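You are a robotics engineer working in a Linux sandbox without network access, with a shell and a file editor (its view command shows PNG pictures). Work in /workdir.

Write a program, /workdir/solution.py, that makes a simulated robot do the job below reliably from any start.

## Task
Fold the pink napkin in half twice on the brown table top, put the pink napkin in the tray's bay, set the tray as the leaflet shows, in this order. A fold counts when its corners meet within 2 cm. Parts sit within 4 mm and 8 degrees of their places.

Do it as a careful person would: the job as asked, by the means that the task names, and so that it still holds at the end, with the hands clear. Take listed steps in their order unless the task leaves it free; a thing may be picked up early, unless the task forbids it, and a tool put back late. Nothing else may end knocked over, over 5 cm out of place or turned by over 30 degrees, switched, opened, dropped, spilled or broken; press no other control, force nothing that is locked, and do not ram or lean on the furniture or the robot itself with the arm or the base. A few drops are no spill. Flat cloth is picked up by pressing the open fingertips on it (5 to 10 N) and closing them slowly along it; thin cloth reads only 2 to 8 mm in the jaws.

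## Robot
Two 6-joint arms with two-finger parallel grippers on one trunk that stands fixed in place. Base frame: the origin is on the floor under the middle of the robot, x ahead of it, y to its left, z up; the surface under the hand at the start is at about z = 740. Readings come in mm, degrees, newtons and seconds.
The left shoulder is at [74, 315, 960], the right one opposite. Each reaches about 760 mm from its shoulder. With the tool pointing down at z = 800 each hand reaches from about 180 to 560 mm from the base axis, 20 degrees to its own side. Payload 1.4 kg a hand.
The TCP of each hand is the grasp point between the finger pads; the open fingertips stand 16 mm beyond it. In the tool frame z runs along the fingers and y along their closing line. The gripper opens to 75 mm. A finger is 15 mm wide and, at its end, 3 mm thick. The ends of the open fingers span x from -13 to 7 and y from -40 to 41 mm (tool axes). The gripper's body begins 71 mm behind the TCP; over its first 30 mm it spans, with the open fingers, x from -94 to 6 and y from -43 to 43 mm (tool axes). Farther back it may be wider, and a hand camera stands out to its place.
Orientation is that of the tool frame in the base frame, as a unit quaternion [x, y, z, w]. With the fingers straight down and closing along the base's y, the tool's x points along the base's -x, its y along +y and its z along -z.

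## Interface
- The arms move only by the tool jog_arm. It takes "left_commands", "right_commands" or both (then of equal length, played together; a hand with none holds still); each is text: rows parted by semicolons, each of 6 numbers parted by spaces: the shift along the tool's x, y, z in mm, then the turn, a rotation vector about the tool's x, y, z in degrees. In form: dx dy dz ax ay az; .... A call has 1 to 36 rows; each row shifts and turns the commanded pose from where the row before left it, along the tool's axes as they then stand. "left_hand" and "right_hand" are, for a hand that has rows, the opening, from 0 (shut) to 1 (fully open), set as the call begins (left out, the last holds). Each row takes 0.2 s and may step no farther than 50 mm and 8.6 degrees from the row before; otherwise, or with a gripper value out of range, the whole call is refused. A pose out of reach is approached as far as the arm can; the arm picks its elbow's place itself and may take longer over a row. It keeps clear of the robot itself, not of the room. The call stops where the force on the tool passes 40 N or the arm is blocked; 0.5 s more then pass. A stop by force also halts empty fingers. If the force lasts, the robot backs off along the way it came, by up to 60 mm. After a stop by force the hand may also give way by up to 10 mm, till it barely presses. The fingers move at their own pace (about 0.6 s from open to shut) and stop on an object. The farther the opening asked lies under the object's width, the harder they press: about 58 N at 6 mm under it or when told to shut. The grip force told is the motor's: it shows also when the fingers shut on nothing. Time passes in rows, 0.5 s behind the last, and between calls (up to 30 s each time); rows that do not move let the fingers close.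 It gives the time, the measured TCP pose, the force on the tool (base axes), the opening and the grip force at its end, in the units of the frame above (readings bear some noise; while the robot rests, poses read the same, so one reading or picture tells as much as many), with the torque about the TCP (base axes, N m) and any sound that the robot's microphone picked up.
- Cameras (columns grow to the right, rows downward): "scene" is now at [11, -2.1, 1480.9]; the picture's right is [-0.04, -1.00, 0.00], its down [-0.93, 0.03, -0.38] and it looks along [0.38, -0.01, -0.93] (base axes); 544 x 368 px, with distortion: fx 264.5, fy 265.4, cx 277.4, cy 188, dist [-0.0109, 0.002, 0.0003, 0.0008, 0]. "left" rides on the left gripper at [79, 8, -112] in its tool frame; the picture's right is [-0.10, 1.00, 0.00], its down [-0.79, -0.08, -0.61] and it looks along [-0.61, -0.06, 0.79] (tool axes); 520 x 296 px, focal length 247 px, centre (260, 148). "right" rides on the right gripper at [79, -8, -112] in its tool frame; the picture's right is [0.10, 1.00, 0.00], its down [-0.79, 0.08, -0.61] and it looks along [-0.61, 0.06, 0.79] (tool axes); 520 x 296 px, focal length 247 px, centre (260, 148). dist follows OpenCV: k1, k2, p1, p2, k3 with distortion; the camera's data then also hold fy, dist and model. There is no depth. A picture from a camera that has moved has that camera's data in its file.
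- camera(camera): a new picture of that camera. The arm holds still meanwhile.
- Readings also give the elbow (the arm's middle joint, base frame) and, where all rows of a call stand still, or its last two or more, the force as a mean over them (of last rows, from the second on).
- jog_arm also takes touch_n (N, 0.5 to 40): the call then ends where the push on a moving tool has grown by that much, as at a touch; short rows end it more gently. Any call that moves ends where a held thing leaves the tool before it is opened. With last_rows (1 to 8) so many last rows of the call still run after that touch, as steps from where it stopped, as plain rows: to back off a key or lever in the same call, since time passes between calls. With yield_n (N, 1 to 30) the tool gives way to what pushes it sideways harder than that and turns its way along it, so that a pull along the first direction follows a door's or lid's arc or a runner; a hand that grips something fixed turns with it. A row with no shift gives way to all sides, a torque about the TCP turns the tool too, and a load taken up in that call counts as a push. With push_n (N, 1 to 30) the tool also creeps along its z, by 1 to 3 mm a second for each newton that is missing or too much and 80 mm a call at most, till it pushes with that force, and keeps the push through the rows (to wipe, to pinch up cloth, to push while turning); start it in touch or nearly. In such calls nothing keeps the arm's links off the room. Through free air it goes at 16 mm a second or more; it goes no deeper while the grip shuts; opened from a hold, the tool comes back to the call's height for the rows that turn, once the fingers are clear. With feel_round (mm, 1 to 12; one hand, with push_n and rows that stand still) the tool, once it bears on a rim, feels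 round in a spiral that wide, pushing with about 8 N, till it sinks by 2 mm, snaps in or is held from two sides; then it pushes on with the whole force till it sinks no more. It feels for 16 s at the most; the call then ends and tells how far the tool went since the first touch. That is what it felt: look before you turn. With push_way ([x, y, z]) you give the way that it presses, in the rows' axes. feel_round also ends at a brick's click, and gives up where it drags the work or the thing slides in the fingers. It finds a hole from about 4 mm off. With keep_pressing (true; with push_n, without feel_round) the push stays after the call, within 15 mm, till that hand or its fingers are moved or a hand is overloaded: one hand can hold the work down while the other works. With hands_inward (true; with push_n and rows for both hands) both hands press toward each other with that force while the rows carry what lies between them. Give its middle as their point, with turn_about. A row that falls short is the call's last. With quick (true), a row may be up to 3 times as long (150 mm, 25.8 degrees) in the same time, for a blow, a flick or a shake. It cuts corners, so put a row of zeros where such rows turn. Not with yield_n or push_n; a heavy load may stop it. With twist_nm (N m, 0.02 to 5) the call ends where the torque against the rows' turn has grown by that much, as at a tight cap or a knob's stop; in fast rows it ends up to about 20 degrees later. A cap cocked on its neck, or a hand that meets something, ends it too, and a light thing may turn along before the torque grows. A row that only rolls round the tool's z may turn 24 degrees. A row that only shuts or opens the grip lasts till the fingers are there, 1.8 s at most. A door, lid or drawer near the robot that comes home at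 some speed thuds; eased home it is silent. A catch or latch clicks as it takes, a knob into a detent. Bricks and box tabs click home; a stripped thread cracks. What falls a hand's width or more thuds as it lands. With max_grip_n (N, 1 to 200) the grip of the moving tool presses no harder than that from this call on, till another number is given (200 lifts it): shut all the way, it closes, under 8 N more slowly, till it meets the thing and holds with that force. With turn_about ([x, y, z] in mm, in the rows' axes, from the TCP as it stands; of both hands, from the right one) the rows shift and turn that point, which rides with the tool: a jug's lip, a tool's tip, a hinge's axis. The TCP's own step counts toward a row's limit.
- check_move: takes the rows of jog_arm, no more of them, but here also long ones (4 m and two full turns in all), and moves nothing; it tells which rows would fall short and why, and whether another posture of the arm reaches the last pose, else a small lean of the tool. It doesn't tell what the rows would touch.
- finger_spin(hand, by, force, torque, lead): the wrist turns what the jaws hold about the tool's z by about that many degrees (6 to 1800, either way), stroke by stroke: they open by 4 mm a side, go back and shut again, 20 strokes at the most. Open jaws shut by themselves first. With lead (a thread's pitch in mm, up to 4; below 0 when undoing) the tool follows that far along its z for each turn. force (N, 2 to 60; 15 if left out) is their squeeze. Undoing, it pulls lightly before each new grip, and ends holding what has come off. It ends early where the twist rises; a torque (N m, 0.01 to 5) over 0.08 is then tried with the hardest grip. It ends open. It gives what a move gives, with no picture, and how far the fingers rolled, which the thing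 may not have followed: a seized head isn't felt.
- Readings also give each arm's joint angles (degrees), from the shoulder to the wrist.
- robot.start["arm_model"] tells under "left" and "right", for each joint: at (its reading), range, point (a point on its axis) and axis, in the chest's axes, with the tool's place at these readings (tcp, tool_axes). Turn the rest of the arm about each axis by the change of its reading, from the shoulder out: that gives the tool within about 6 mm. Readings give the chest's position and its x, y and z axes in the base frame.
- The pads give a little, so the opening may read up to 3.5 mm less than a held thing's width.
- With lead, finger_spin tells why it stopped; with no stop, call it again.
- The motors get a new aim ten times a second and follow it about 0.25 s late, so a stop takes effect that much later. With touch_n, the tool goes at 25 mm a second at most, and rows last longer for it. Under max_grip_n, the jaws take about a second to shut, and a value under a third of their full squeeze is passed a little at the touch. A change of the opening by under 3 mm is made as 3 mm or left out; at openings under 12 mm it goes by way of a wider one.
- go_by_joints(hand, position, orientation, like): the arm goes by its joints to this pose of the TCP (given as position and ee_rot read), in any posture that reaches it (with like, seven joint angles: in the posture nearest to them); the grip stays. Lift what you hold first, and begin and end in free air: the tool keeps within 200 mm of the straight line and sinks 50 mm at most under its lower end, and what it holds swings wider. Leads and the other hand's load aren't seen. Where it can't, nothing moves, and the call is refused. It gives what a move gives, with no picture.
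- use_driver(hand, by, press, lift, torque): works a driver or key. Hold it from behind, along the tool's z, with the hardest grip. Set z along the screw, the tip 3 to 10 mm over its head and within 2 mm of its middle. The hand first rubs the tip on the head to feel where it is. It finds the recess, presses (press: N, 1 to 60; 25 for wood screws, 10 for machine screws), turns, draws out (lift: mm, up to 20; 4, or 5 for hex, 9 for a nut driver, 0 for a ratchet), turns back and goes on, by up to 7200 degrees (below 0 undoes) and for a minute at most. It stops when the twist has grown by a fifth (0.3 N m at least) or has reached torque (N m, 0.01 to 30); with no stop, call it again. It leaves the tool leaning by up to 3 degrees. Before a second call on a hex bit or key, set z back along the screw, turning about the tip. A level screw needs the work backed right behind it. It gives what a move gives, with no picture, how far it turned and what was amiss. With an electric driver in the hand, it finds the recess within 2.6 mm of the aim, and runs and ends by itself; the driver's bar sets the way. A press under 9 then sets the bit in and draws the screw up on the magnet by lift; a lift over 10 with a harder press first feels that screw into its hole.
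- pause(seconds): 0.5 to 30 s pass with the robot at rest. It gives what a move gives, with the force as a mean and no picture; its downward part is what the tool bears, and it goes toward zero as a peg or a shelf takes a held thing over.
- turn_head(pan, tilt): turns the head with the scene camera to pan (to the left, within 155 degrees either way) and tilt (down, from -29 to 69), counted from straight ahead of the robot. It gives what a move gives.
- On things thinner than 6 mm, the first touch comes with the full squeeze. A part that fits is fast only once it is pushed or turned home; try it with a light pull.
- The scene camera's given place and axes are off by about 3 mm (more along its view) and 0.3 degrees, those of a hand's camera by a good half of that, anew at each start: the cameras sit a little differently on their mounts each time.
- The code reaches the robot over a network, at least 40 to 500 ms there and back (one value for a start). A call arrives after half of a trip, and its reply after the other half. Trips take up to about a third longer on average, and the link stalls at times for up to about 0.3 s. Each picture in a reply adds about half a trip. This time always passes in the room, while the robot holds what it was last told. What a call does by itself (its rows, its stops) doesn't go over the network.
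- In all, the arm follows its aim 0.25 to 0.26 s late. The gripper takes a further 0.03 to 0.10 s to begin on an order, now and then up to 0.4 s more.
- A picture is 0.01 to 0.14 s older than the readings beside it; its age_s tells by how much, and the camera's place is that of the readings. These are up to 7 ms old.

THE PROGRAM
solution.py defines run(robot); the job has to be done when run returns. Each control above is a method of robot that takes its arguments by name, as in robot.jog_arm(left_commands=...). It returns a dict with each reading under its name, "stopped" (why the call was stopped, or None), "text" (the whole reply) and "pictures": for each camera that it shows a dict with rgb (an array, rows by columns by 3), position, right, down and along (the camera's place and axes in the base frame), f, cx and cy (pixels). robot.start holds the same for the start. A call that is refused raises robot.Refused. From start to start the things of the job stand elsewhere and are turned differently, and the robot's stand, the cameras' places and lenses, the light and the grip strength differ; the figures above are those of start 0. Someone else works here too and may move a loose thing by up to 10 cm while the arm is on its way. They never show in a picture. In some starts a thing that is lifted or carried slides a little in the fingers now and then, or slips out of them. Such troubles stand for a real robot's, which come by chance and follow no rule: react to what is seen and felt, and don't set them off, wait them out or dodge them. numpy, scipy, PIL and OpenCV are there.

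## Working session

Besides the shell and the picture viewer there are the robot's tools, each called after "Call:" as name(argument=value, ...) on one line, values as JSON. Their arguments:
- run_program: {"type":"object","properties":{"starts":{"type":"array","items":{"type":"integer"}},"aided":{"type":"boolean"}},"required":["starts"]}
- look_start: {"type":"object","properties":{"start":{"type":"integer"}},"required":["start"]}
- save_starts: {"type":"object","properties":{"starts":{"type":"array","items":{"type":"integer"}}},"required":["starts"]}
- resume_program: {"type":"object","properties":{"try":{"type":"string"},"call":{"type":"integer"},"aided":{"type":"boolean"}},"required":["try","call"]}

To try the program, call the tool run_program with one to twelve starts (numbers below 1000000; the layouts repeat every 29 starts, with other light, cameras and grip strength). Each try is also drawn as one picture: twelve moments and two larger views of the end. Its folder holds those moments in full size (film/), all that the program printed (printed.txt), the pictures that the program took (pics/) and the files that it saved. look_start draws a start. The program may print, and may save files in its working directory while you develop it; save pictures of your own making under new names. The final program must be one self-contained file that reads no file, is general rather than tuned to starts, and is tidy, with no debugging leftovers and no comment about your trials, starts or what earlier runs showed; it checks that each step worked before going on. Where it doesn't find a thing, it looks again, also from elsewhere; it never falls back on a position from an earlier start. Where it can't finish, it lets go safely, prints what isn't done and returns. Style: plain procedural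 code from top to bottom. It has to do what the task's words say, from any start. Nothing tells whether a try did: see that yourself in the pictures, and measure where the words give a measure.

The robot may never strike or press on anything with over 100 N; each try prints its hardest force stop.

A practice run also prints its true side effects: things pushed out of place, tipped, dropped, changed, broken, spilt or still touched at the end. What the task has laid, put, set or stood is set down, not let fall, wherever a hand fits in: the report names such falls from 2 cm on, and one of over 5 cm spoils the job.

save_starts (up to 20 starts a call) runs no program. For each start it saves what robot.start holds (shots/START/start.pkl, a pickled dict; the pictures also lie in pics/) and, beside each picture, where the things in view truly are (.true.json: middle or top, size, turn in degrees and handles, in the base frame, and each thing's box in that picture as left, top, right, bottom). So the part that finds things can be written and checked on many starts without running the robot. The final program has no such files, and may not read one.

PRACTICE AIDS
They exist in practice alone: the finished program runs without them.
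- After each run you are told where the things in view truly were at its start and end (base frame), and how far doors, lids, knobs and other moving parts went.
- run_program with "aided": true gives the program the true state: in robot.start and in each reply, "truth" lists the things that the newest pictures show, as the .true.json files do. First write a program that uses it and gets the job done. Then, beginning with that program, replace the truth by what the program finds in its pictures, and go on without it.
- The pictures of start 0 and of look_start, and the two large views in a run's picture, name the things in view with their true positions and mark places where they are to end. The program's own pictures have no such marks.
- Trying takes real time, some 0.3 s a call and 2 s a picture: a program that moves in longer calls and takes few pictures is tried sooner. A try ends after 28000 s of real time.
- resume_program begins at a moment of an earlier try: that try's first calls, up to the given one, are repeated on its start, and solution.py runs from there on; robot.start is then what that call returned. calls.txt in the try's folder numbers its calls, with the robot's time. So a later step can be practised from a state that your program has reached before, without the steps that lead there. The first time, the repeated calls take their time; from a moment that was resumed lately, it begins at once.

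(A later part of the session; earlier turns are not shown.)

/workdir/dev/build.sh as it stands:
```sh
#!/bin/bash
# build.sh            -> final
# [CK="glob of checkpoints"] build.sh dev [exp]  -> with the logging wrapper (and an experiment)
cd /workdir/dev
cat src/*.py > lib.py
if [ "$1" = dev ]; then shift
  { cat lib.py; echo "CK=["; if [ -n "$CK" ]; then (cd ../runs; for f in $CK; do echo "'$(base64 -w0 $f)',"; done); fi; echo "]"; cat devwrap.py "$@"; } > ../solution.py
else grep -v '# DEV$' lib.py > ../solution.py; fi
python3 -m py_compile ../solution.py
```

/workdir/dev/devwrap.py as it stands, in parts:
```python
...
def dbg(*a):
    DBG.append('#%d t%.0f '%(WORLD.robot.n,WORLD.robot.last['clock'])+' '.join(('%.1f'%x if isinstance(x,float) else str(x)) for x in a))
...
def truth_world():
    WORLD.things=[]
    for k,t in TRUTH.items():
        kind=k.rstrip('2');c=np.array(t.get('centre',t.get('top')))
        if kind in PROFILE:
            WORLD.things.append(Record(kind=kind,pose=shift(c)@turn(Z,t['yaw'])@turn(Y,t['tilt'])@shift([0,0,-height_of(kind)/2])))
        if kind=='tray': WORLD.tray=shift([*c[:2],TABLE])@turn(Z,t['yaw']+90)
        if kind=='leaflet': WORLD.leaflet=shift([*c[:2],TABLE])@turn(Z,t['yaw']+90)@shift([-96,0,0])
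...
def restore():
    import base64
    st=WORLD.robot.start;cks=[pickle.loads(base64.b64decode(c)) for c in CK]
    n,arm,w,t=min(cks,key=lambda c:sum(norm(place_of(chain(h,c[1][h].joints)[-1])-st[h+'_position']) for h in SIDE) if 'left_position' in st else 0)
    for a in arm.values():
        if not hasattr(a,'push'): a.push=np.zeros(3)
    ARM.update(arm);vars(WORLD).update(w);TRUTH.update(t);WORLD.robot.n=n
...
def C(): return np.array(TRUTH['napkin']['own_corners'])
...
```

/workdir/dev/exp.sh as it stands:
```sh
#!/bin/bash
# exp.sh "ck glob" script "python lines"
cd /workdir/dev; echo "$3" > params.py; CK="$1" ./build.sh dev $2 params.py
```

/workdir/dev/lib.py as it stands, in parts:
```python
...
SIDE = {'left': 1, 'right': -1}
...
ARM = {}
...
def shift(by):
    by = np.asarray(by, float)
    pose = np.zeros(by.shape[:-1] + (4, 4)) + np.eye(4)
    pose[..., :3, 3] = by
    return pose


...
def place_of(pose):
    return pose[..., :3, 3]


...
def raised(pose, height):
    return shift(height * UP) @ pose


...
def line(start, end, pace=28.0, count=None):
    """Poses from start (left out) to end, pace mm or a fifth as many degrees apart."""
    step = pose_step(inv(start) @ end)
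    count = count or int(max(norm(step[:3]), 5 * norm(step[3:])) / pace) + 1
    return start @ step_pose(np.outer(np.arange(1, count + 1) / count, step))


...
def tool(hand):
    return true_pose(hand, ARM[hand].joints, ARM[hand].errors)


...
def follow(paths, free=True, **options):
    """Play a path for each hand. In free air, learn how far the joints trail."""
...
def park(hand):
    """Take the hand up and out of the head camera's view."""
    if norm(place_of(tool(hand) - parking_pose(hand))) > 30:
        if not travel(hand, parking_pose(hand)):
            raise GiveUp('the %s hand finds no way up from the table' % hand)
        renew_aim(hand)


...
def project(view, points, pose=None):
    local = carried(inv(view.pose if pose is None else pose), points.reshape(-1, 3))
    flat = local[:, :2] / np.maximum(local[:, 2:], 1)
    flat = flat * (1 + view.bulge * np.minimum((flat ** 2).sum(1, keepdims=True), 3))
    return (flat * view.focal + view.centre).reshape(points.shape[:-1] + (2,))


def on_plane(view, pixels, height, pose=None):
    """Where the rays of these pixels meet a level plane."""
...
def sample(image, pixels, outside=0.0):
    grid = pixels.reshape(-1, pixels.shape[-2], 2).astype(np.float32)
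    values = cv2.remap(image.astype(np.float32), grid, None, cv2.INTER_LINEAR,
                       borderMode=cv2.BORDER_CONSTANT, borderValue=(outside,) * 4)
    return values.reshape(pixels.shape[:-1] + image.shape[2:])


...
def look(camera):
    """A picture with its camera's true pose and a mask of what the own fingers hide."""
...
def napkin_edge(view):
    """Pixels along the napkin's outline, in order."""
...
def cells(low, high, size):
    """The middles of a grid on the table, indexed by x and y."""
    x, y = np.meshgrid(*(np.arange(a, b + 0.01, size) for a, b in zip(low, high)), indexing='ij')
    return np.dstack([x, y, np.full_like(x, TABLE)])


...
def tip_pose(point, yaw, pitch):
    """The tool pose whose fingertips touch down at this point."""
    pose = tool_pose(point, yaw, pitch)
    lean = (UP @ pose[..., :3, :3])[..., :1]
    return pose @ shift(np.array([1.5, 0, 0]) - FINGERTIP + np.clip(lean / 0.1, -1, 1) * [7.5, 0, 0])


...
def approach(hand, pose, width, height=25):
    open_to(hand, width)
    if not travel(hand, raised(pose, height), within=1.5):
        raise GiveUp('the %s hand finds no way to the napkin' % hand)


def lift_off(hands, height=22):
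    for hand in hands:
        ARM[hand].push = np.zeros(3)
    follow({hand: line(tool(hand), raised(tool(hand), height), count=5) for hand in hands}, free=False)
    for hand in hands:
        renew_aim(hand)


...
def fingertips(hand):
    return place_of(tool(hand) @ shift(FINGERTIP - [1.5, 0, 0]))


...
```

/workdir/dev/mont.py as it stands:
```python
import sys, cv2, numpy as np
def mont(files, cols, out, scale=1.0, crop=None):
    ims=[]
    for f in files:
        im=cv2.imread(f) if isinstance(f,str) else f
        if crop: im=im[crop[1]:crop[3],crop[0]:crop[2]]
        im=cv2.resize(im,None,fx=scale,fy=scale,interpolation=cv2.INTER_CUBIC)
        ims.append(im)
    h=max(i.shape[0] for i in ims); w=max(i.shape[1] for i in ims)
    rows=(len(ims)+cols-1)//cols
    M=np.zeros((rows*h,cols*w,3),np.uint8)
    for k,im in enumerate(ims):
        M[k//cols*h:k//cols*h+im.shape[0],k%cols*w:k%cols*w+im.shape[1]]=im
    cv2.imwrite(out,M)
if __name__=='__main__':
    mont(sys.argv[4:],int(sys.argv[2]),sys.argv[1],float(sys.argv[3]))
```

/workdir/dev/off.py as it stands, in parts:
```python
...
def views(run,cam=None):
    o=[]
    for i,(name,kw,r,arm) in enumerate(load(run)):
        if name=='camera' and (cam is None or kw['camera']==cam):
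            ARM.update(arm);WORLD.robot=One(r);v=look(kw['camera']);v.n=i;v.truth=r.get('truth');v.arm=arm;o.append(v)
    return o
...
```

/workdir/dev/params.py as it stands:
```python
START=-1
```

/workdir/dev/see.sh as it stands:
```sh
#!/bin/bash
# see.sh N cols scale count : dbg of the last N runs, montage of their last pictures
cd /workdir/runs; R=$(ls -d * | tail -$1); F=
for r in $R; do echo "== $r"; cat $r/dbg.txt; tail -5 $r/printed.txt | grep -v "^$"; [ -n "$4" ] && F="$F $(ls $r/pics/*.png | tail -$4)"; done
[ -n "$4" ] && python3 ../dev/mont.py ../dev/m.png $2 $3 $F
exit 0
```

```bash
cd /workdir/dev; ./see.sh 8 4 0.8 1 | grep -v "CHECKP\|cal \|fittings" | cut -c1-150
```

```text
== 055_start12
#38 t76 lay [614.1 -55.9  -0. ] [-6  0] 0
#52 t113 pinched c0 [400 102 752] c3 [262   1 -11] c1 [ -13 -320  -11] c2-c1 [285  -2   2] top 22.0 [1.6, 1.8]
#54 t129 laid c0 [604 103 753] c3 [-234    7  -12] c1 [  -3 -309  -12] c2-c1 [-242   -7    0] top 28.0 [1.6, 1.8]
#60 t147 free c0 [584 102 744] c3 [-214    8   -3] c1 [  26 -305   -2] c2-c1 [-252  -10   -1] top 19.0 [15.4, 15.9]
#61 t147 flat [361.6 -54.   -1.2] 273.9 316.1
#61 t147 lay [380.5 -30.4  -1.2] [0 0] 30
#77 t189 pinched c0 [562 102 741] c3 [-177    6    0] c1 [  30 -305    1] c2-c1 [-214  -12   -1] top 24.0 [2.3, 2.3]
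#79 t199 laid c0 [520 129 741] c3 [-56  -6   0] c1 [  -9 -307    9] c2-c1 [-24 -15  -9] top 22.0 [2.3, 2.3]
#85 t219 free c0 [520 130 741] c3 [-56  -7   0] c1 [  -9 -307   10] c2-c1 [-25 -16 -10] top 16.0 [16.1, 16.3]
#86 t219 strip [ 358.6 -186.9   -2.7] A [151.8  17.   11.  127.6  -0.2   1. ] room 16.8
#97 t240 crease c0 [518 128 741] c3 [-56  -7   0] c1 [  -8 -307   10] c2-c1 [-27 -15 -10] top 25.0 [1.8, 16.3]
#103 t256 in c0 [519 122 741] c3 [-56  -5   0] c1 [ -22 -306   10] c2-c1 [-30 -12 -10] top 76.0 [1.8, 50.4]
#106 t263 corner c0 [517 123 741] c3 [-55  -6   0] c1 [  -2 -294   24] c2-c1 [-10 -17 -11] top 36.0 [1.8, 2.1]
#107 t267 pulled c0 [492  48 741] c3 [-55 -11   0] c1 [  19 -295   56] c2-c1 [-11 -17 -11] top 71.0 [1.8, 2.1]
#108 t267 end -30.6 231.1 true [-66.9 234.1   1. ] tips [ 25.5 -43.5 122.8 -50.6]
#108 t267 carry room 11.5
#109 t272 apex c0 [497  23 741] c3 [-56   5   0] c1 [  -2 -120  129] c2-c1 [ 6 -6 -1] top 155.0 [1.8, 2.1]
#111 t276 landed c0 [498  25 741] x [  0  -5   1 -56] y [  0 -10 -14   4] z [ 0 29 31 -1] MAX 67.8 top 39.0 [1.8, 2.1]
#113 t281 open c0 [500  26 741] x [  0  -3   1 -57] y [ 0 17  9  4] z [ 0  0 14  0] MAX 59.9 top 30.0 [13.8, 14.0]
#117 t292 folded c0 [500  26 741] x [  0  -3   1 -57] y [ 0 17  9  4] z [ 0  0 14  0] MAX 59.9 top 30.0 [13.8, 14.0]
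#118 t292 quarter [ 421.5 -110.9  740. ] 166.3 166.5
#124 t306 anchored c0 [500  26 741] x [  0  -3   1 -57] y [ 0 16  9  5] z [ 0  0 14  0] MAX 59.8 top 30.0 [0.0, 14.0]
#137 t330 scooped c0 [499  26 741] x [  0   1   0 -56] y [ 0 10  3  4] z [ 0  0 16  0] MAX 58.2 top 34.0 [0.0, 4.4]
#141 t338 half c0 [ 526 -151  741] x [  0   0  -2 -56] y [ 0  4 -3  7] z [ 0  0 16  0] MAX 57.2 top 70.0 [0.0, 4.1]
#143 t343 there c0 [ 557 -323  749] x [  0  -1   0 -58] y [  0   2 -10   9] z [ 0  0 16  0] MAX 63.1 top 50.0 [0.0, 4.4]
#145 t352 SHORT ['right hand out of reach, approached as far as the arm can: row 9 (row 9: joint 4 at its end (1 is at the shoulder); short by 9.0 mm 
#150 t364 in bay c0 [ 557 -322  749] x [  0   0   2 -58] y [  0   2 -11   8] z [ 0  0 14  0] MAX 64.5 top 39.0 [0.0, 16.3]
== 055_start15
#38 t87 lay [509.1  12.3  -1.7] [0 0] 0
#55 t128 pinched c0 [225 172 741] c3 [273  -6   0] c1 [ -21 -281    0] c2-c1 [290 -48   2] top 33.0 [1.8, 1.0]
  File "solution.py", line 867, in lift_and_lay
    assert all(holds_cloth(hand) for hand in SIDE)
           ~~~^^^^^^^^^^^^^^^^^^^^^^^^^^^^^^^^^^^^
AssertionError
== 055_start19
#38 t90 lay [ 514.1 -109.8    0. ] [-6  0] 0
#54 t130 STOPPED stopped in row 4 (right hand): the held thing left the tool; the commanded pose is now the measured one {}
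#56 t132 pinched c0 [269  65 748] c3 [260  -7  -7] c1 [ -47 -296   -7] c2-c1 [310 -34   2] top 16.0 [1.8, 0.0]
  File "solution.py", line 867, in lift_and_lay
    assert all(holds_cloth(hand) for hand in SIDE)
           ~~~^^^^^^^^^^^^^^^^^^^^^^^^^^^^^^^^^^^^
AssertionError
== 055_start2
#38 t74 lay [564.  -44.4  -0. ] [-6  0] 0
#50 t106 STOPPED stopped in row 4 (right hand): the held thing left the tool; the commanded pose is now the measured one {}
#52 t107 pinched c0 [322 121 741] c3 [262   8   0] c1 [ -37 -312    0] c2-c1 [321  -2   1] top 23.0 [1.6, 0.0]
  File "solution.py", line 867, in lift_and_lay
    assert all(holds_cloth(hand) for hand in SIDE)
           ~~~^^^^^^^^^^^^^^^^^^^^^^^^^^^^^^^^^^^^
AssertionError
== 055_start20
#38 t80 lay [563.9  40.7  -0. ] [0 0] 0
#50 t110 pinched c0 [368 201 763] c3 [273  13 -22] c1 [   2 -284  -22] c2-c1 [282 -26   2] top 26.0 [1.7, 1.4]
#52 t126 laid c0 [553 209 757] c3 [-227   18  -16] c1 [  -4 -285  -16] c2-c1 [-252  -18    0] top 25.0 [1.7, 1.4]
#58 t143 free c0 [534 207 742] c3 [-209   20   -1] c1 [  13 -282   -1] c2-c1 [-250  -19    0] top 19.0 [15.7, 15.5]
#59 t143 flat [307.   59.   -3.2] 276.7 312.2
#59 t143 lay [381.2  78.9  -3.2] [0 0] 30
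#73 t175 pinched c0 [500 210 750] c3 [-156   15   -9] c1 [  34 -294   -1] c2-c1 [-216  -13   -8] top 28.0 [1.4, 1.9]
#75 t186 laid c0 [513 245 742] c3 [-46 -13  -1] c1 [   0 -308   12] c2-c1 [-27 -19 -13] top 22.0 [1.4, 1.9]
#81 t204 free c0 [514 246 742] c3 [-47 -13  -1] c1 [  -2 -308   12] c2-c1 [-27 -19 -13] top 24.0 [15.5, 15.8]
#82 t204 strip [354.3 -71.4  -6. ] A [155.8  25.8  14.  131.    4.1   1. ] room 16.8
#92 t223 STOPPED stopped in row 4 (left hand): the force on the tool passed its limit at 40 N (the readings are from after the stop); the commanded po
#97 t230 crease c0 [514 246 742] c3 [-47 -13  -1] c1 [  -2 -309   11] c2-c1 [-26 -17 -12] top 24.0 [1.9, 15.8]
#106 t250 in c0 [513 245 742] c3 [-47 -13  -1] c1 [  -4 -308   11] c2-c1 [-30 -18 -12] top 67.0 [1.9, 49.9]
#109 t257 corner c0 [513 245 742] c3 [-47 -13  -1] c1 [  -3 -301   22] c2-c1 [ -4 -16 -11] top 28.0 [1.9, 2.0]
#110 t261 pulled c0 [488 170 742] c3 [-45 -15  -1] c1 [  15 -301   55] c2-c1 [ -7 -17 -12] top 60.0 [1.9, 2.0]
#111 t261 end -32.9 177.1 true [-75.7 244.2   1.5] tips [ 26.6 -40.6 124.6 -48.9]
#111 t261 carry room 11.6
#112 t266 apex c0 [495 154 742] c3 [-48  -5  -1] c1 [  -4 -160  102] c2-c1 [  8 -14   1] top 125.0 [1.8, 2.0]
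#114 t270 landed c0 [494 156 742] c3 [-48  -5  -1] c1 [ -4 -81  22] c2-c1 [ 5 -9  8] top 37.0 [1.9, 2.0]
#116 t276 open c0 [494 158 742] x [  0  -6   4 -48] y [  0 -56 -64  -6] z [ 0  3 13 -1] MAX 79.1 top 34.0 [13.9, 14.0]
#120 t287 folded c0 [494 158 742] x [  0  -6   4 -48] y [  0 -56 -64  -6] z [ 0  3 13 -1] MAX 79.1 top 34.0 [13.9, 14.0]
#121 t287 quarter [414.2 -19.8 740. ] 156.8 178.7
#131 t305 anchored c0 [494 158 742] x [  0  -6   4 -48] y [  0 -56 -64  -6] z [ 0  3 13 -1] MAX 79.1 top 33.0 [0.0, 14.0]
#147 t333 scooped c0 [494 158 742] x [  0  -7  -6 -48] y [  0 -57 -67  -6] z [ 0  1 14 -1] MAX 75.6 top 32.0 [0.0, 3.6]
#151 t341 half c0 [485   4 741] x [  0   1   6 -48] y [  0 -65 -81  -9] z [ 0  2 19  0] MAX 92.0 top 70.0 [0.0, 2.4]
#153 t347 there c0 [ 483 -164  750] c3 [-48  -1  -1] c1 [  2 -64   4] c2-c1 [ 12 -28  10] top 44.0 [0.0, 2.5]
#159 t364 in bay c0 [ 483 -164  750] c3 [-48  -1  -1] c1 [  2 -63   4] c2-c1 [ 14 -30   9] top 33.0 [0.0, 16.6]
== 055_start21
#38 t78 lay [614.1  -3.5   0. ] [-6  0] 0
#49 t109 pinched c0 [401 162 750] c3 [264  -4  -9] c1 [ -14 -320   -9] c2-c1 [280  -7   2] top 24.0 [1.9, 1.7]
#51 t125 laid c0 [593 163 744] c3 [-226   -4   -3] c1 [   8 -315   -2] c2-c1 [-238  -12   -1] top 27.0 [1.9, 1.7]
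#57 t143 free c0 [534 175 743] c3 [-174  -16   -2] c1 [  65 -309   -1] c2-c1 [-228  -30   -1] top 17.0 [15.9, 15.7]
#58 t143 flat [362.6 -10.2   3.3] 271.9 316.2
#58 t143 lay [378.6  14.7   3.3] [0 0] 30
#77 t183 pinched c0 [514 169 742] c3 [-131   -7   -1] c1 [  66 -303    0] c2-c1 [-189  -26   -1] top 30.0 [2.3, 2.3]
#79 t194 laid c0 [493 199 741] c3 [  7 -15   0] c1 [  35 -311    0] c2-c1 [-30 -15   0] top 25.0 [2.3, 2.2]
#85 t213 free c0 [498 200 741] c3 [  5 -16   0] c1 [  29 -312    0] c2-c1 [-31 -14   0] top 17.0 [16.3, 16.2]
#86 t213 strip [ 377.5 -138.4    5. ] A [151.2  13.4   1.  119.1   2.1   1. ] room 16.8
#97 t235 crease c0 [498 200 741] c3 [  5 -16   0] c1 [  28 -314    0] c2-c1 [-34 -14   0] top 26.0 [1.9, 16.2]
#103 t251 in c0 [499 199 741] c3 [  5 -15   0] c1 [  25 -315    2] c2-c1 [-35 -15  -2] top 72.0 [1.8, 50.2]
#106 t263 corner c0 [499 199 741] c3 [  5 -15   0] c1 [  26 -308   26] c2-c1 [-5  6 -8] top 32.0 [1.8, 2.4]
#107 t267 pulled c0 [494 120 742] c3 [  6 -14  -1] c1 [  37 -303   60] c2-c1 [-5  5 -8] top 67.0 [1.8, 2.3]
#108 t267 end -14.1 236.4 true [-21.2 240.1   1.5] tips [ 23.9 -41.8 124.2 -50.1]
#108 t267 carry room 11.6
#109 t272 apex c0 [499 103 742] c3 [  3 -14  -1] c1 [   7 -131  130] c2-c1 [-5  0 -6] top 155.0 [1.8, 2.3]
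#111 t276 landed c0 [499 108 741] x [ 0 -6 -9  4] y [  0 -26 -28 -17] z [ 0 31 27  0] MAX 40.9 top 41.0 [1.8, 2.3]
#113 t286 open c0 [498 108 742] x [  0 -24 -17   5] y [  0   7   0 -17] z [ 0 -1 11 -1] MAX 37.6 top 29.0 [13.8, 14.3]
#117 t299 folded c0 [498 108 742] x [  0 -24 -17   5] y [  0   7   0 -17] z [ 0 -1 11 -1] MAX 37.6 top 29.0 [13.8, 14.3]
#118 t299 quarter [423.6 -49.  740. ] 157.8 153.8
#128 t316 anchored c0 [497 108 741] x [  0 -25 -18   6] y [  0   7   0 -17] z [ 0  0 13  0] MAX 39.2 top 29.0 [0.0, 14.3]
#142 t338 scooped c0 [498 107 741] x [  0 -25 -18   5] y [  0   7   0 -18] z [ 0  0 12  0] MAX 39.1 top 30.0 [0.0, 11.7]
#146 t346 half c0 [521 -83 741] x [  0 -24 -14   5] y [  0   7   0 -19] z [0 0 7 0] MAX 38.9 top 65.0 [0.0, 11.6]
#148 t352 there c0 [ 547 -254  750] x [  0 -22 -11   3] y [  0   3  -6 -12] z [ 0  0  7 -1] MAX 29.2 top 39.0 [0.0, 11.3]
#150 t357 SHORT ['right hand out of reach, approached as far as the arm can: row 13 (row 13: joint 4 at its end (1 is at the shoulder); short by 7.0 m
#155 t369 in bay c0 [ 547 -271  750] x [  0 -23 -13   3] y [  0   1  -8 -12] z [ 0  0  9 -1] MAX 29.1 top 35.0 [0.0, 16.1]
== 055_start5
#38 t77 lay [514.1 -58.5  -0. ] [20  0] 0
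#54 t114 pinched c0 [250  96 768] c3 [264  22 -27] c1 [  11 -311  -27] c2-c1 [276  11   2] top 28.0 [1.8, 1.8]
#56 t129 laid c0 [501 102 762] c3 [-226   20  -21] c1 [   3 -313  -21] c2-c1 [-250   11    0] top 27.0 [1.8, 1.8]
#62 t150 free c0 [477 104 744] c3 [-203   18   -3] c1 [  34 -314   -3] c2-c1 [-257   10    0] top 16.0 [15.9, 15.9]
#63 t150 flat [259.8 -47.2  -1.3] 285.4 315.8
  File "solution.py", line 863, in lift_and_lay
    for hand, path in paths.items():
                      ^^^^^^^^^^^
AttributeError: 'NoneType' object has no attribute 'items'
== 055_start7
#38 t77 lay [564.   99.7  -0. ] [-25  10] 0
#51 t116 pinched c0 [360 267 741] c3 [278   3   0] c1 [   3 -320    0] c2-c1 [285   0   1] top 24.0 [1.6, 2.3]
#53 t131 laid c0 [534 257 748] c3 [-218   10   -7] c1 [  17 -320   -7] c2-c1 [-254    7    0] top 28.0 [1.6, 2.3]
#59 t151 free c0 [537 248 742] c3 [-205   27   -1] c1 [   9 -312   -1] c2-c1 [-249   17    0] top 17.0 [15.6, 16.3]
#60 t151 flat [310.4 111.3  -4.3] 279.8 314.4
#60 t151 lay [401.  120.5  -4.3] [-25  10] 30
#78 t194 pinched c0 [520 249 741] c3 [-168   23    0] c1 [  22 -311    0] c2-c1 [-222   12    0] top 23.0 [2.1, 1.8]
#80 t204 laid c0 [554 266 756] c3 [ -7 -23  -6] c1 [ -25 -312  -15] c2-c1 [-28  -2   0] top 22.0 [2.1, 1.8]
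#86 t223 free c0 [554 266 756] c3 [ -7 -23  -6] c1 [ -25 -312  -15] c2-c1 [-28  -2   0] top 18.0 [16.1, 15.9]
#87 t223 strip [372.3 -31.4  -5.6] A [157.3   0.7   1.  129.7  -4.    1. ] room 15.7
#92 t237 STOPPED stopped in row 6 (left hand): the force on the tool passed its limit at 40 N (the readings are from after the stop); the commanded po
#97 t248 crease c0 [553 267 756] c3 [ -6 -23  -6] c1 [ -21 -312  -15] c2-c1 [-28  -2   0] top 20.0 [2.8, 15.9]
#108 t270 in c0 [552 266 758] c3 [ -6 -23  -7] c1 [ -25 -313  -15] c2-c1 [-30  -1  -2] top 68.0 [1.8, 49.9]
#111 t277 corner c0 [552 266 758] c3 [ -6 -23  -7] c1 [ -22 -299   12] c2-c1 [-15  -8 -17] top 30.0 [1.8, 2.1]
#112 t281 pulled c0 [530 191 761] c3 [ -4 -23  -9] c1 [  -7 -299   40] c2-c1 [-15  -9 -17] top 61.0 [1.8, 2.1]
#113 t281 end -19.0 196.6 true [-27.5 225.   16.5] tips [ 24.2 -41.1 126.5 -51.4]
#113 t281 carry room 13.4
#114 t286 apex c0 [535 173 757] c3 [-10 -22  -7] c1 [ -13 -148  102] c2-c1 [ -4 -13  -4] top 133.0 [1.8, 2.1]
#116 t290 landed c0 [535 174 755] x [ 0 -9 -8 -9] y [  0 -54 -55 -22] z [ 0 16 15 -7] MAX 57.6 top 38.0 [1.8, 2.1]
#118 t295 open c0 [535 172 758] x [  0 -14  -3  -9] y [  0 -20 -47 -21] z [ 0 -6 -4 -9] MAX 47.3 top 31.0 [13.8, 14.0]
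#122 t306 folded c0 [535 172 758] x [  0 -14  -3  -9] y [  0 -20 -47 -21] z [ 0 -6 -4 -9] MAX 47.3 top 31.0 [13.8, 14.0]
#123 t306 quarter [451.3  18.  740. ] 170.1 181.9
#131 t322 anchored c0 [535 172 758] x [  0 -14  -3  -9] y [  0 -20 -47 -21] z [ 0 -6 -4 -9] MAX 47.3 top 31.0 [0.0, 14.0]
#140 t343 scooped c0 [535 173 758] x [  0 -13  -2  -9] y [  0 -22 -48 -21] z [  0  -7 -11  -9] MAX 49.3 top 32.0 [0.0, 3.9]
#144 t350 half c0 [526   9 757] x [  0 -14  -6 -11] y [  0 -25 -51 -14] z [  0 -10 -14  -7] MAX 53.2 top 67.0 [0.0, 3.2]
#146 t356 there c0 [ 513 -155  759] x [  0 -15  -8 -11] y [  0 -26 -51  -4] z [ 0 -8 -7 -2] MAX 52.1 top 43.0 [0.0, 3.5]
#152 t372 in bay c0 [ 513 -155  759] x [  0 -15  -8 -11] y [  0 -25 -51  -3] z [ 0 -8 -2 -2] MAX 51.7 top 41.0 [0.0, 15.4]
```

View /workdir/dev/m.png

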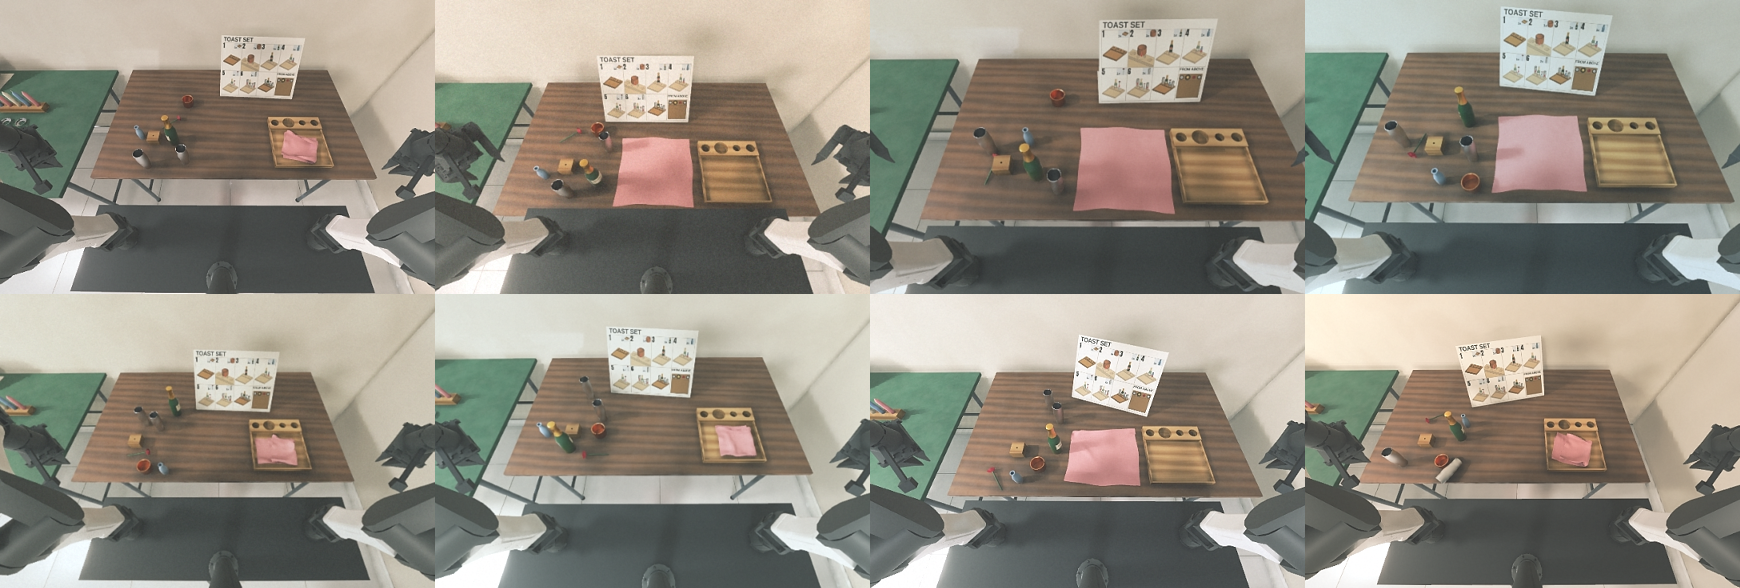

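```bash
cd /workdir/dev; cat > x26.py <<'E'
def off(tag):
    c=C();dbg(tag,'c0',c[0].astype(int),'c3-c0',(c[3]-c[0]).astype(int),'c1',c[1].astype(int),'c2-c1',(c[2]-c[1]).astype(int),TRUTH['napkin']['top_z']-740)
def rub(hand,point,by,press,width=0):
    pose=tip_pose([*point,741],-90*SIDE[hand],15)
    approach(hand,pose,width,20)
    follow({hand:line(tool(hand),raised(pose,-press),count=8)},free=False)
    a=tool(hand)
    follow({hand:line(raised(pose,-press),shift([*by,-press])@pose,count=8)},free=False)
    dbg('moved',place_of(tool(hand)-a),'z',fingertips(hand)[2]-740,ARM[hand].force)
    off('slid')
    lift_off([hand],25)
    off('free')
def body(robot):
    restore();truth_world();off('start')
    c=C();rub('left',c[3,:2]+[-25,-45],[0,18],3)
    look('left')
    c=C();rub('left',c[3,:2]+[-25,-45],[0,18],8)
    c=C();rub('left',c[3,:2]+[-70,-45],[0,18],5,50)
    look('left')
    park('left');look('scene')
E
./exp.sh "030*/ck_fold1.pkl 029*/ck_fold1.pkl 028*/ck_fold1.pkl" x26.py ""
```

```text
(no output)
```

Call:
resume_program(try="030_start21", call=70, aided=true)

```text
start 21: the program ran to its end; ended at 204 s after 30 calls; force stops 0; side effects: none; picture: runs/056_start21/film.png
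truly, at the start (base frame, mm): pink napkin middle [533.0, -9.0, 740.0], its own corners [[370.0, 162.0, 741.0], [365.0, -162.0, 741.0], [687.0, -172.0, 743.0], [693.0, 150.0, 741.0]], 100% lying open; brown table top top [690.0, 0.0, 740.0], turned -90.0 degrees; tray's bay top [465.0, -325.0, 748.0], turned -90.0 degrees; toasting flute middle [594.0, 264.0, 799.0], turned -78.0 degrees; copper bottle sleeve middle [510.0, 268.0, 762.0], turned -69.0 degrees; slim vase middle [505.0, 510.0, 782.0], turned -66.0 degrees; toasting flute middle [742.0, 350.0, 799.0], turned -63.0 degrees; small sparkling wine bottle middle [432.0, 391.0, 832.0], turned 82.0 degrees; silk rose middle [397.0, 270.0, 749.0], turned -180.0 degrees; rose block middle [510.0, 385.0, 761.0], turned -90.0 degrees; oak toast tray middle [500.0, -325.0, 754.0], turned -90.0 degrees
truly, at the end (base frame, mm): pink napkin middle [499.0, 15.0, 742.0], its own corners [[579.0, 182.0, 741.0], [571.0, -141.0, 741.0], [570.0, -149.0, 743.0], [580.0, 174.0, 742.0]], 53% lying open; brown table top top [690.0, 0.0, 740.0], turned -90.0 degrees; tray's bay top [465.0, -325.0, 748.0], turned -90.0 degrees; toasting flute middle [594.0, 264.0, 799.0], turned -78.0 degrees; copper bottle sleeve middle [510.0, 268.0, 762.0], turned -69.0 degrees; slim vase middle [505.0, 510.0, 782.0], turned -66.0 degrees; toasting flute middle [742.0, 350.0, 799.0], turned -63.0 degrees; small sparkling wine bottle middle [432.0, 391.0, 832.0], turned 82.0 degrees; silk rose middle [397.0, 270.0, 749.0], turned -180.0 degrees; rose block middle [510.0, 385.0, 761.0], turned -90.0 degrees; oak toast tray middle [500.0, -325.0, 754.0], turned -90.0 degrees
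```

```bash
cd /workdir/dev; ./see.sh 1 3 1 3
```

```text
== 056_start21
#70 t152 start c0 [569 160 741] c3-c0 [ 0 -8  1] c1 [ 565 -162  741] c2-c1 [-2 -9  2] 16.0
#74 t164 moved [ 3.5 13.6  1.1] z 5.1 [ 2.4 -2.2  1.1]
#74 t164 slid c0 [571 169 741] c3-c0 [ 1 -8  1] c1 [ 568 -154  741] c2-c1 [-1 -8  2] 16.0
#76 t167 free c0 [570 169 741] c3-c0 [ 2 -8  1] c1 [ 568 -154  741] c2-c1 [-1 -8  2] 16.0
#82 t176 moved [ 6.3 10.6  1.9] z 4.6 [ 1.7 -2.8  4.6]
#82 t176 slid c0 [576 174 741] c3-c0 [ 1 -7  1] c1 [ 570 -149  741] c2-c1 [-1 -7  2] 16.0
#84 t179 free c0 [576 175 741] c3-c0 [ 1 -8  1] c1 [ 570 -149  741] c2-c1 [-1 -7  2] 16.0
#94 t194 moved [ 2.8 11.5  1.1] z 4.9 [ 0.9 -1.1  0.7]
#94 t194 slid c0 [579 182 741] c3-c0 [ 2 -7  1] c1 [ 571 -141  741] c2-c1 [-1 -7  2] 16.0
#96 t196 free c0 [579 182 741] c3-c0 [ 1 -8  1] c1 [ 571 -141  741] c2-c1 [-1 -8  2] 16.0
```

View /workdir/dev/m.png

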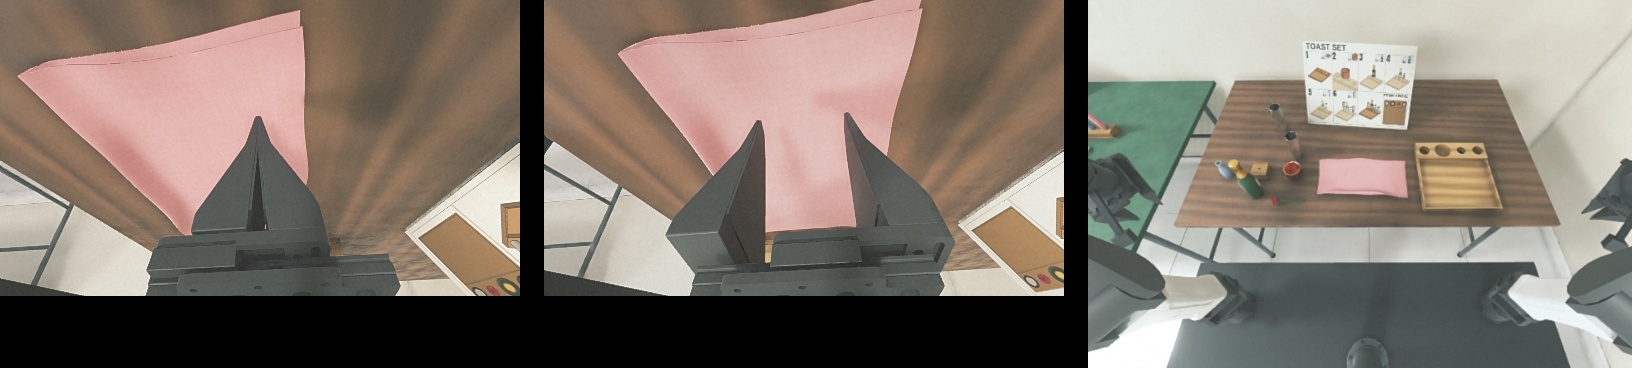

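```bash
cd /workdir/dev; sed -n '/^def fold_paths/,/^def plan/p;/^def lay/,/^def /p' old_40_napkin.py | head -50; grep -n "^def " old_40_napkin.py; cat > t2.py <<'E'
from off import *
ims=[]
for r in ('055_start12','055_start21','055_start20','055_start7'):
    V=views(r,'scene')
    for v in (V[2],V[3],V[5]):
        c=on_plane(v,napkin_edge(v),742).mean(0);g=cells(c[:2]-180,c[:2]+180,1.0)[::-1,::-1]
        ims.append(np.clip((sample(v.rgb,project(v,g))[...,::-1]-60)*1.4,0,255).astype(np.uint8)[:360,:360])
cv2.imwrite('m.png',np.hstack([np.vstack(ims[i*3:i*3+3]) for i in range(4)]))
E
python3 t2.py
```

```text
4:def corners_of(outline):
10:def tip_pose(point, yaw, pitch):
17:def leaning(pose, toward, angle):
23:def press_down(grips, force):
32:def lift_off(hands, height=22):
40:def pinch(grips, force=7):
48:def fold_poses(grip, hang, toward, advance, lean):
59:def axes_of(corners):
64:def plan_fold(corners, opening, landing_x):
91:def room_on_table(corners):
99:def touching(points, yaw, pitch):
105:def plan_turn(corners, goal):
```

View /workdir/dev/m.png

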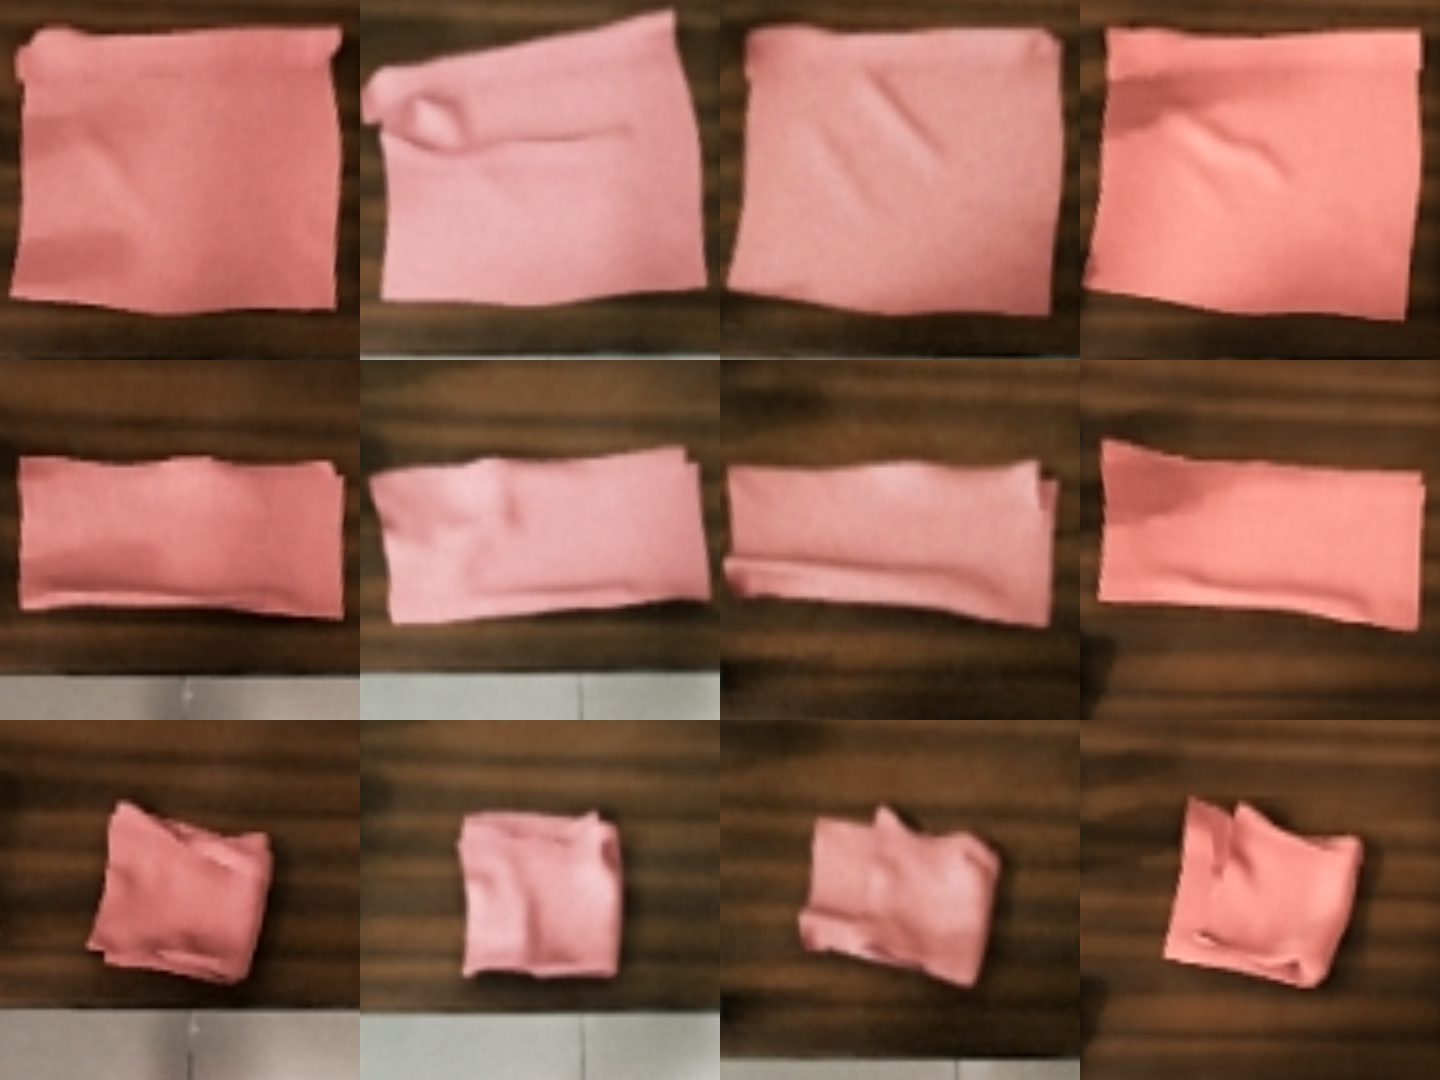

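```bash
cd /workdir/dev; sed -n 48,90p old_40_napkin.py; cat x10h.py | head -40; cd ../runs; for r in 0[12]*; do echo $r $(grep -c . $r/dbg.txt 2>/dev/null) $(tail -2 $r/dbg.txt 2>/dev/null| head -1| cut -c1-140); done | sed -n '12,50p'
```

```text
def fold_poses(grip, hang, toward, advance, lean):
    """Pinch, lift till both halves hang, lay them down with the crease leading, and draw off."""
    end = shift(advance * toward + 7 * UP) @ grip
    return np.array([grip,
                     leaning(raised(grip, hang + 15), toward, lean / 2),
                     leaning(shift((hang + 8) * UP - (hang + 25) * toward) @ end, toward, lean),
                     leaning(end, toward, lean),
                     leaning(shift(30 * toward + 3 * UP) @ end, toward, lean),
                     leaning(shift(35 * toward + 45 * UP) @ end, toward, lean / 2)])


def axes_of(corners):
    """The napkin's middle, and its extent away from the robot and to the left."""
    return corners.mean(0), [-0.5, -0.5, 0.5, 0.5] @ corners, [0.5, -0.5, -0.5, 0.5] @ corners


def plan_fold(corners, opening, landing_x):
    """The best way for the two hands to fold near and far edge together."""
    middle, ahead, aside = axes_of(corners)
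    hang, toward, plans = (norm(ahead) - opening) / 2, -unit(ahead), []
    wide = norm(aside) > 240
    holds = product((INSET,), (INSET,), (0, 10, 20), (0, 10, 20)) if wide else ((INSET, INSET2, p, p) for p in (20, 25, 30, 35))
    for (*insets, left, right), x, lean in product(holds, range(-120, 61, 30), (30, 15)):
        advance = middle[0] - (landing_x + x) + norm(ahead) / 4 - opening / 2
        keys = {hand: fold_poses(tip_pose(middle + side * (aside / 2 - inset * unit(aside)), heading(ahead) - 90 * side, pitch), hang, toward, advance, lean)
                for (hand, side), inset, pitch in zip(SIDE.items(), insets, (left, right))}
        landing = middle + np.array([(advance + reach) * toward + side * aside / 2 for side in (1, -1) for reach in (opening / 2, -hang - 10)])
        slack = min(leeway(hand, keys[hand]).min() for hand in SIDE)
        if slack > 3 and room_on_table(landing) > 0:
            cost = 0.3 * (left + right) + sum(insets) - 0.6 * lean + 0.15 * abs(x) - 1.5 * min(slack, 12)
            plans.append((cost, keys, np.r_[insets, left, right, x, lean, slack]))
    best = -99
    for cost, keys, info in sorted(plans, key=lambda plan: plan[0]):
        paths = {hand: np.concatenate([line(a, b, count=4) for a, b in zip(poses, poses[1:])]) for hand, poses in keys.items()}
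        room = min(clearance(hand, paths[hand], 12, table=14, other=paths[OTHER[hand]]).min() for hand in SIDE)
        best = max(best, room)
        if room > 7:
            dbg('fold plan', info, 'room', room)  # DEV
            return keys
    dbg('no plan', len(plans), best)  # DEV
    return None



def C(): return np.array(TRUTH['napkin']['own_corners'])
def seen():
    K=corners_of(on_plane(*(lambda v:(v,napkin_edge(v)))(look('scene')),TABLE+2));K[:,2]=TABLE+1;return K
def approach(G,w):
    for h,g in G.items():
        open_to(h,w)
        if not travel(h,raised(g,28),within=1.5): raise GiveUp('no way')
def rel(tag):
    c=C()
    if norm(c[0]-c[1])<150: return dbg(tag,'rel',(c[1:]-c[0]).astype(int).tolist(),'top',TRUTH['napkin']['top_z']-740,'max',norm(c[:,None]-c[None],axis=-1).max(),[ARM[h].width for h in SIDE])
    c=C();dbg(tag,'left',(c[3]-c[0]).astype(int),'right',(c[2]-c[1]).astype(int),'near far',norm(c[[0,3]]-c[[1,2]],axis=1).astype(int),'top',TRUTH['napkin']['top_z']-740,[ARM[h].width for h in SIDE])
def fold(K,w,x,force=7):
    K=plan_fold(K,w,x)
    if K is None: raise GiveUp("no plan")
    G={h:k[0] for h,k in K.items()};approach(G,w);pinch(G,force);del DBG[-2:];rel('pinched');lift_off(G,12)
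    for h in G: look(h)
    out=OUT*unit(place_of(G['left']-G['right']));K={h:shift(SIDE[h]*out)@k for h,k in K.items()}
    follow({h:np.concatenate([line(tool(h),k[1],count=14),line(k[1],k[2],count=10)]) for h,k in K.items()});rel('hang')
    follow({h:line(k[2],k[3],count=24) for h,k in K.items()});rel('laid')
    jog({h:np.zeros((3,6)) for h in G},**{h+'_hand':16/JAWS for h in G})
    follow({h:np.concatenate([line(k[3],k[4],count=6),line(k[4],k[5],count=4)]) for h,k in K.items()});rel('free')
    for h in G: park(h)
014_start23 17 #62 t140 lifted [(0.6, 0.0), (1.7, 59.9)]
014_start48 15 #56 t127 lifted [(0.0, 37.5), (2.2, 48.4)]
015_start2 18 #118 t240 w30 F10 tilt0.0 | P [-9.8 0.9 1.7] | w2.8 [-12. 2.5 2. ] near22 far-5 top28
016_start2 18 #71 t136 K left [-0.4 2.2 1.5 0.1 -0.1 -0.7]
017_start2 12 #64 t134 laid NAP [[517, 123, 741], [523, -201, 741], [525, -203, 742], [509, 118, 742]] top 760.0 open 0.5
018_start23 28 #101 t213 NAP [[535, 1, 741], [516, -24, 741], [559, -36, 741], [533, -21, 743]] top 763.0 open 0.3
019_start2 20 #98 t206 closed [(array([ 1.4, 0.6, 0.9, -0.3, 0.1]), 2.2, 13.0), (array([ 0.6, 11.5, 1.7, -2.4, -0.1]), 0.0, 45.8)]
020_start23 1 #71 t163 SHORT ["left hand out of reach, approached as far as the arm can: row 12 (row 12: the arm would meet the robot's body; short by 18.
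021_start23 10 #126 t279 y0 in125 w50 F10(14) p0 width 2.2 10.9 bottom,top [-3.5 6.1] top 35.0 [ 0.4 0.7 -0.7 0.1]
022_start2 6 #51 t114 lens near far left right [324. 323. 316. 273.]
023_start48 6 #50 t126 closed [(array([ 0.5, -0.8, 3.7, 0.6, 0.5]), 0.0, 42.5), (array([-0.4, -0.5, 2.8, 0. , -0.1]), 0.7, 1.5)]
024_start2 34 #132 t282 CHECKPOINT fold2
025_start20 34 #133 t307 CHECKPOINT fold2
026_start20 8 #137 t257 k 2 [-20, 20] [0, 20] F 2 [1.5 1.6 1.5] [-2.2 -1.8 2.5] tool [ 0.2 13.2 -0.6] moved [[0, 0], [1, 4], [1, 2], [0, 0]] top 28.0
027_start23 7 #92 t217 free c0 [554. -59. 741.] rel [[-26, 13, 0], [-6, -8, 0], [3, -37, 0]] top 35.0 max 57.8
028_start2 5 #61 t135 free left [ 2 -7 1] right [ 1 -7 2] near far [323 323] top 16.0 [15.7, 16.2]
029_start20 5 #62 t136 free left [ 2 -7 1] right [-1 -7 2] near far [323 323] top 16.0 [15.8, 15.8]
```

```bash
cd /workdir/dev; ls ../runs/055_start12/pics | tail -8 | tr '\n' ' '; F=; for r in 12 21; do F="$F $(ls ../runs/055_start$r/pics/*.png | tail -7 | sed -n '1p;2p;4p;6p')"; done; python3 mont.py m.png 4 0.8 $F
```

```text
166_right.json 166_right.png 170_right.json 170_right.png 172_right.json 172_right.png 181_scene.json 181_scene.png 
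```

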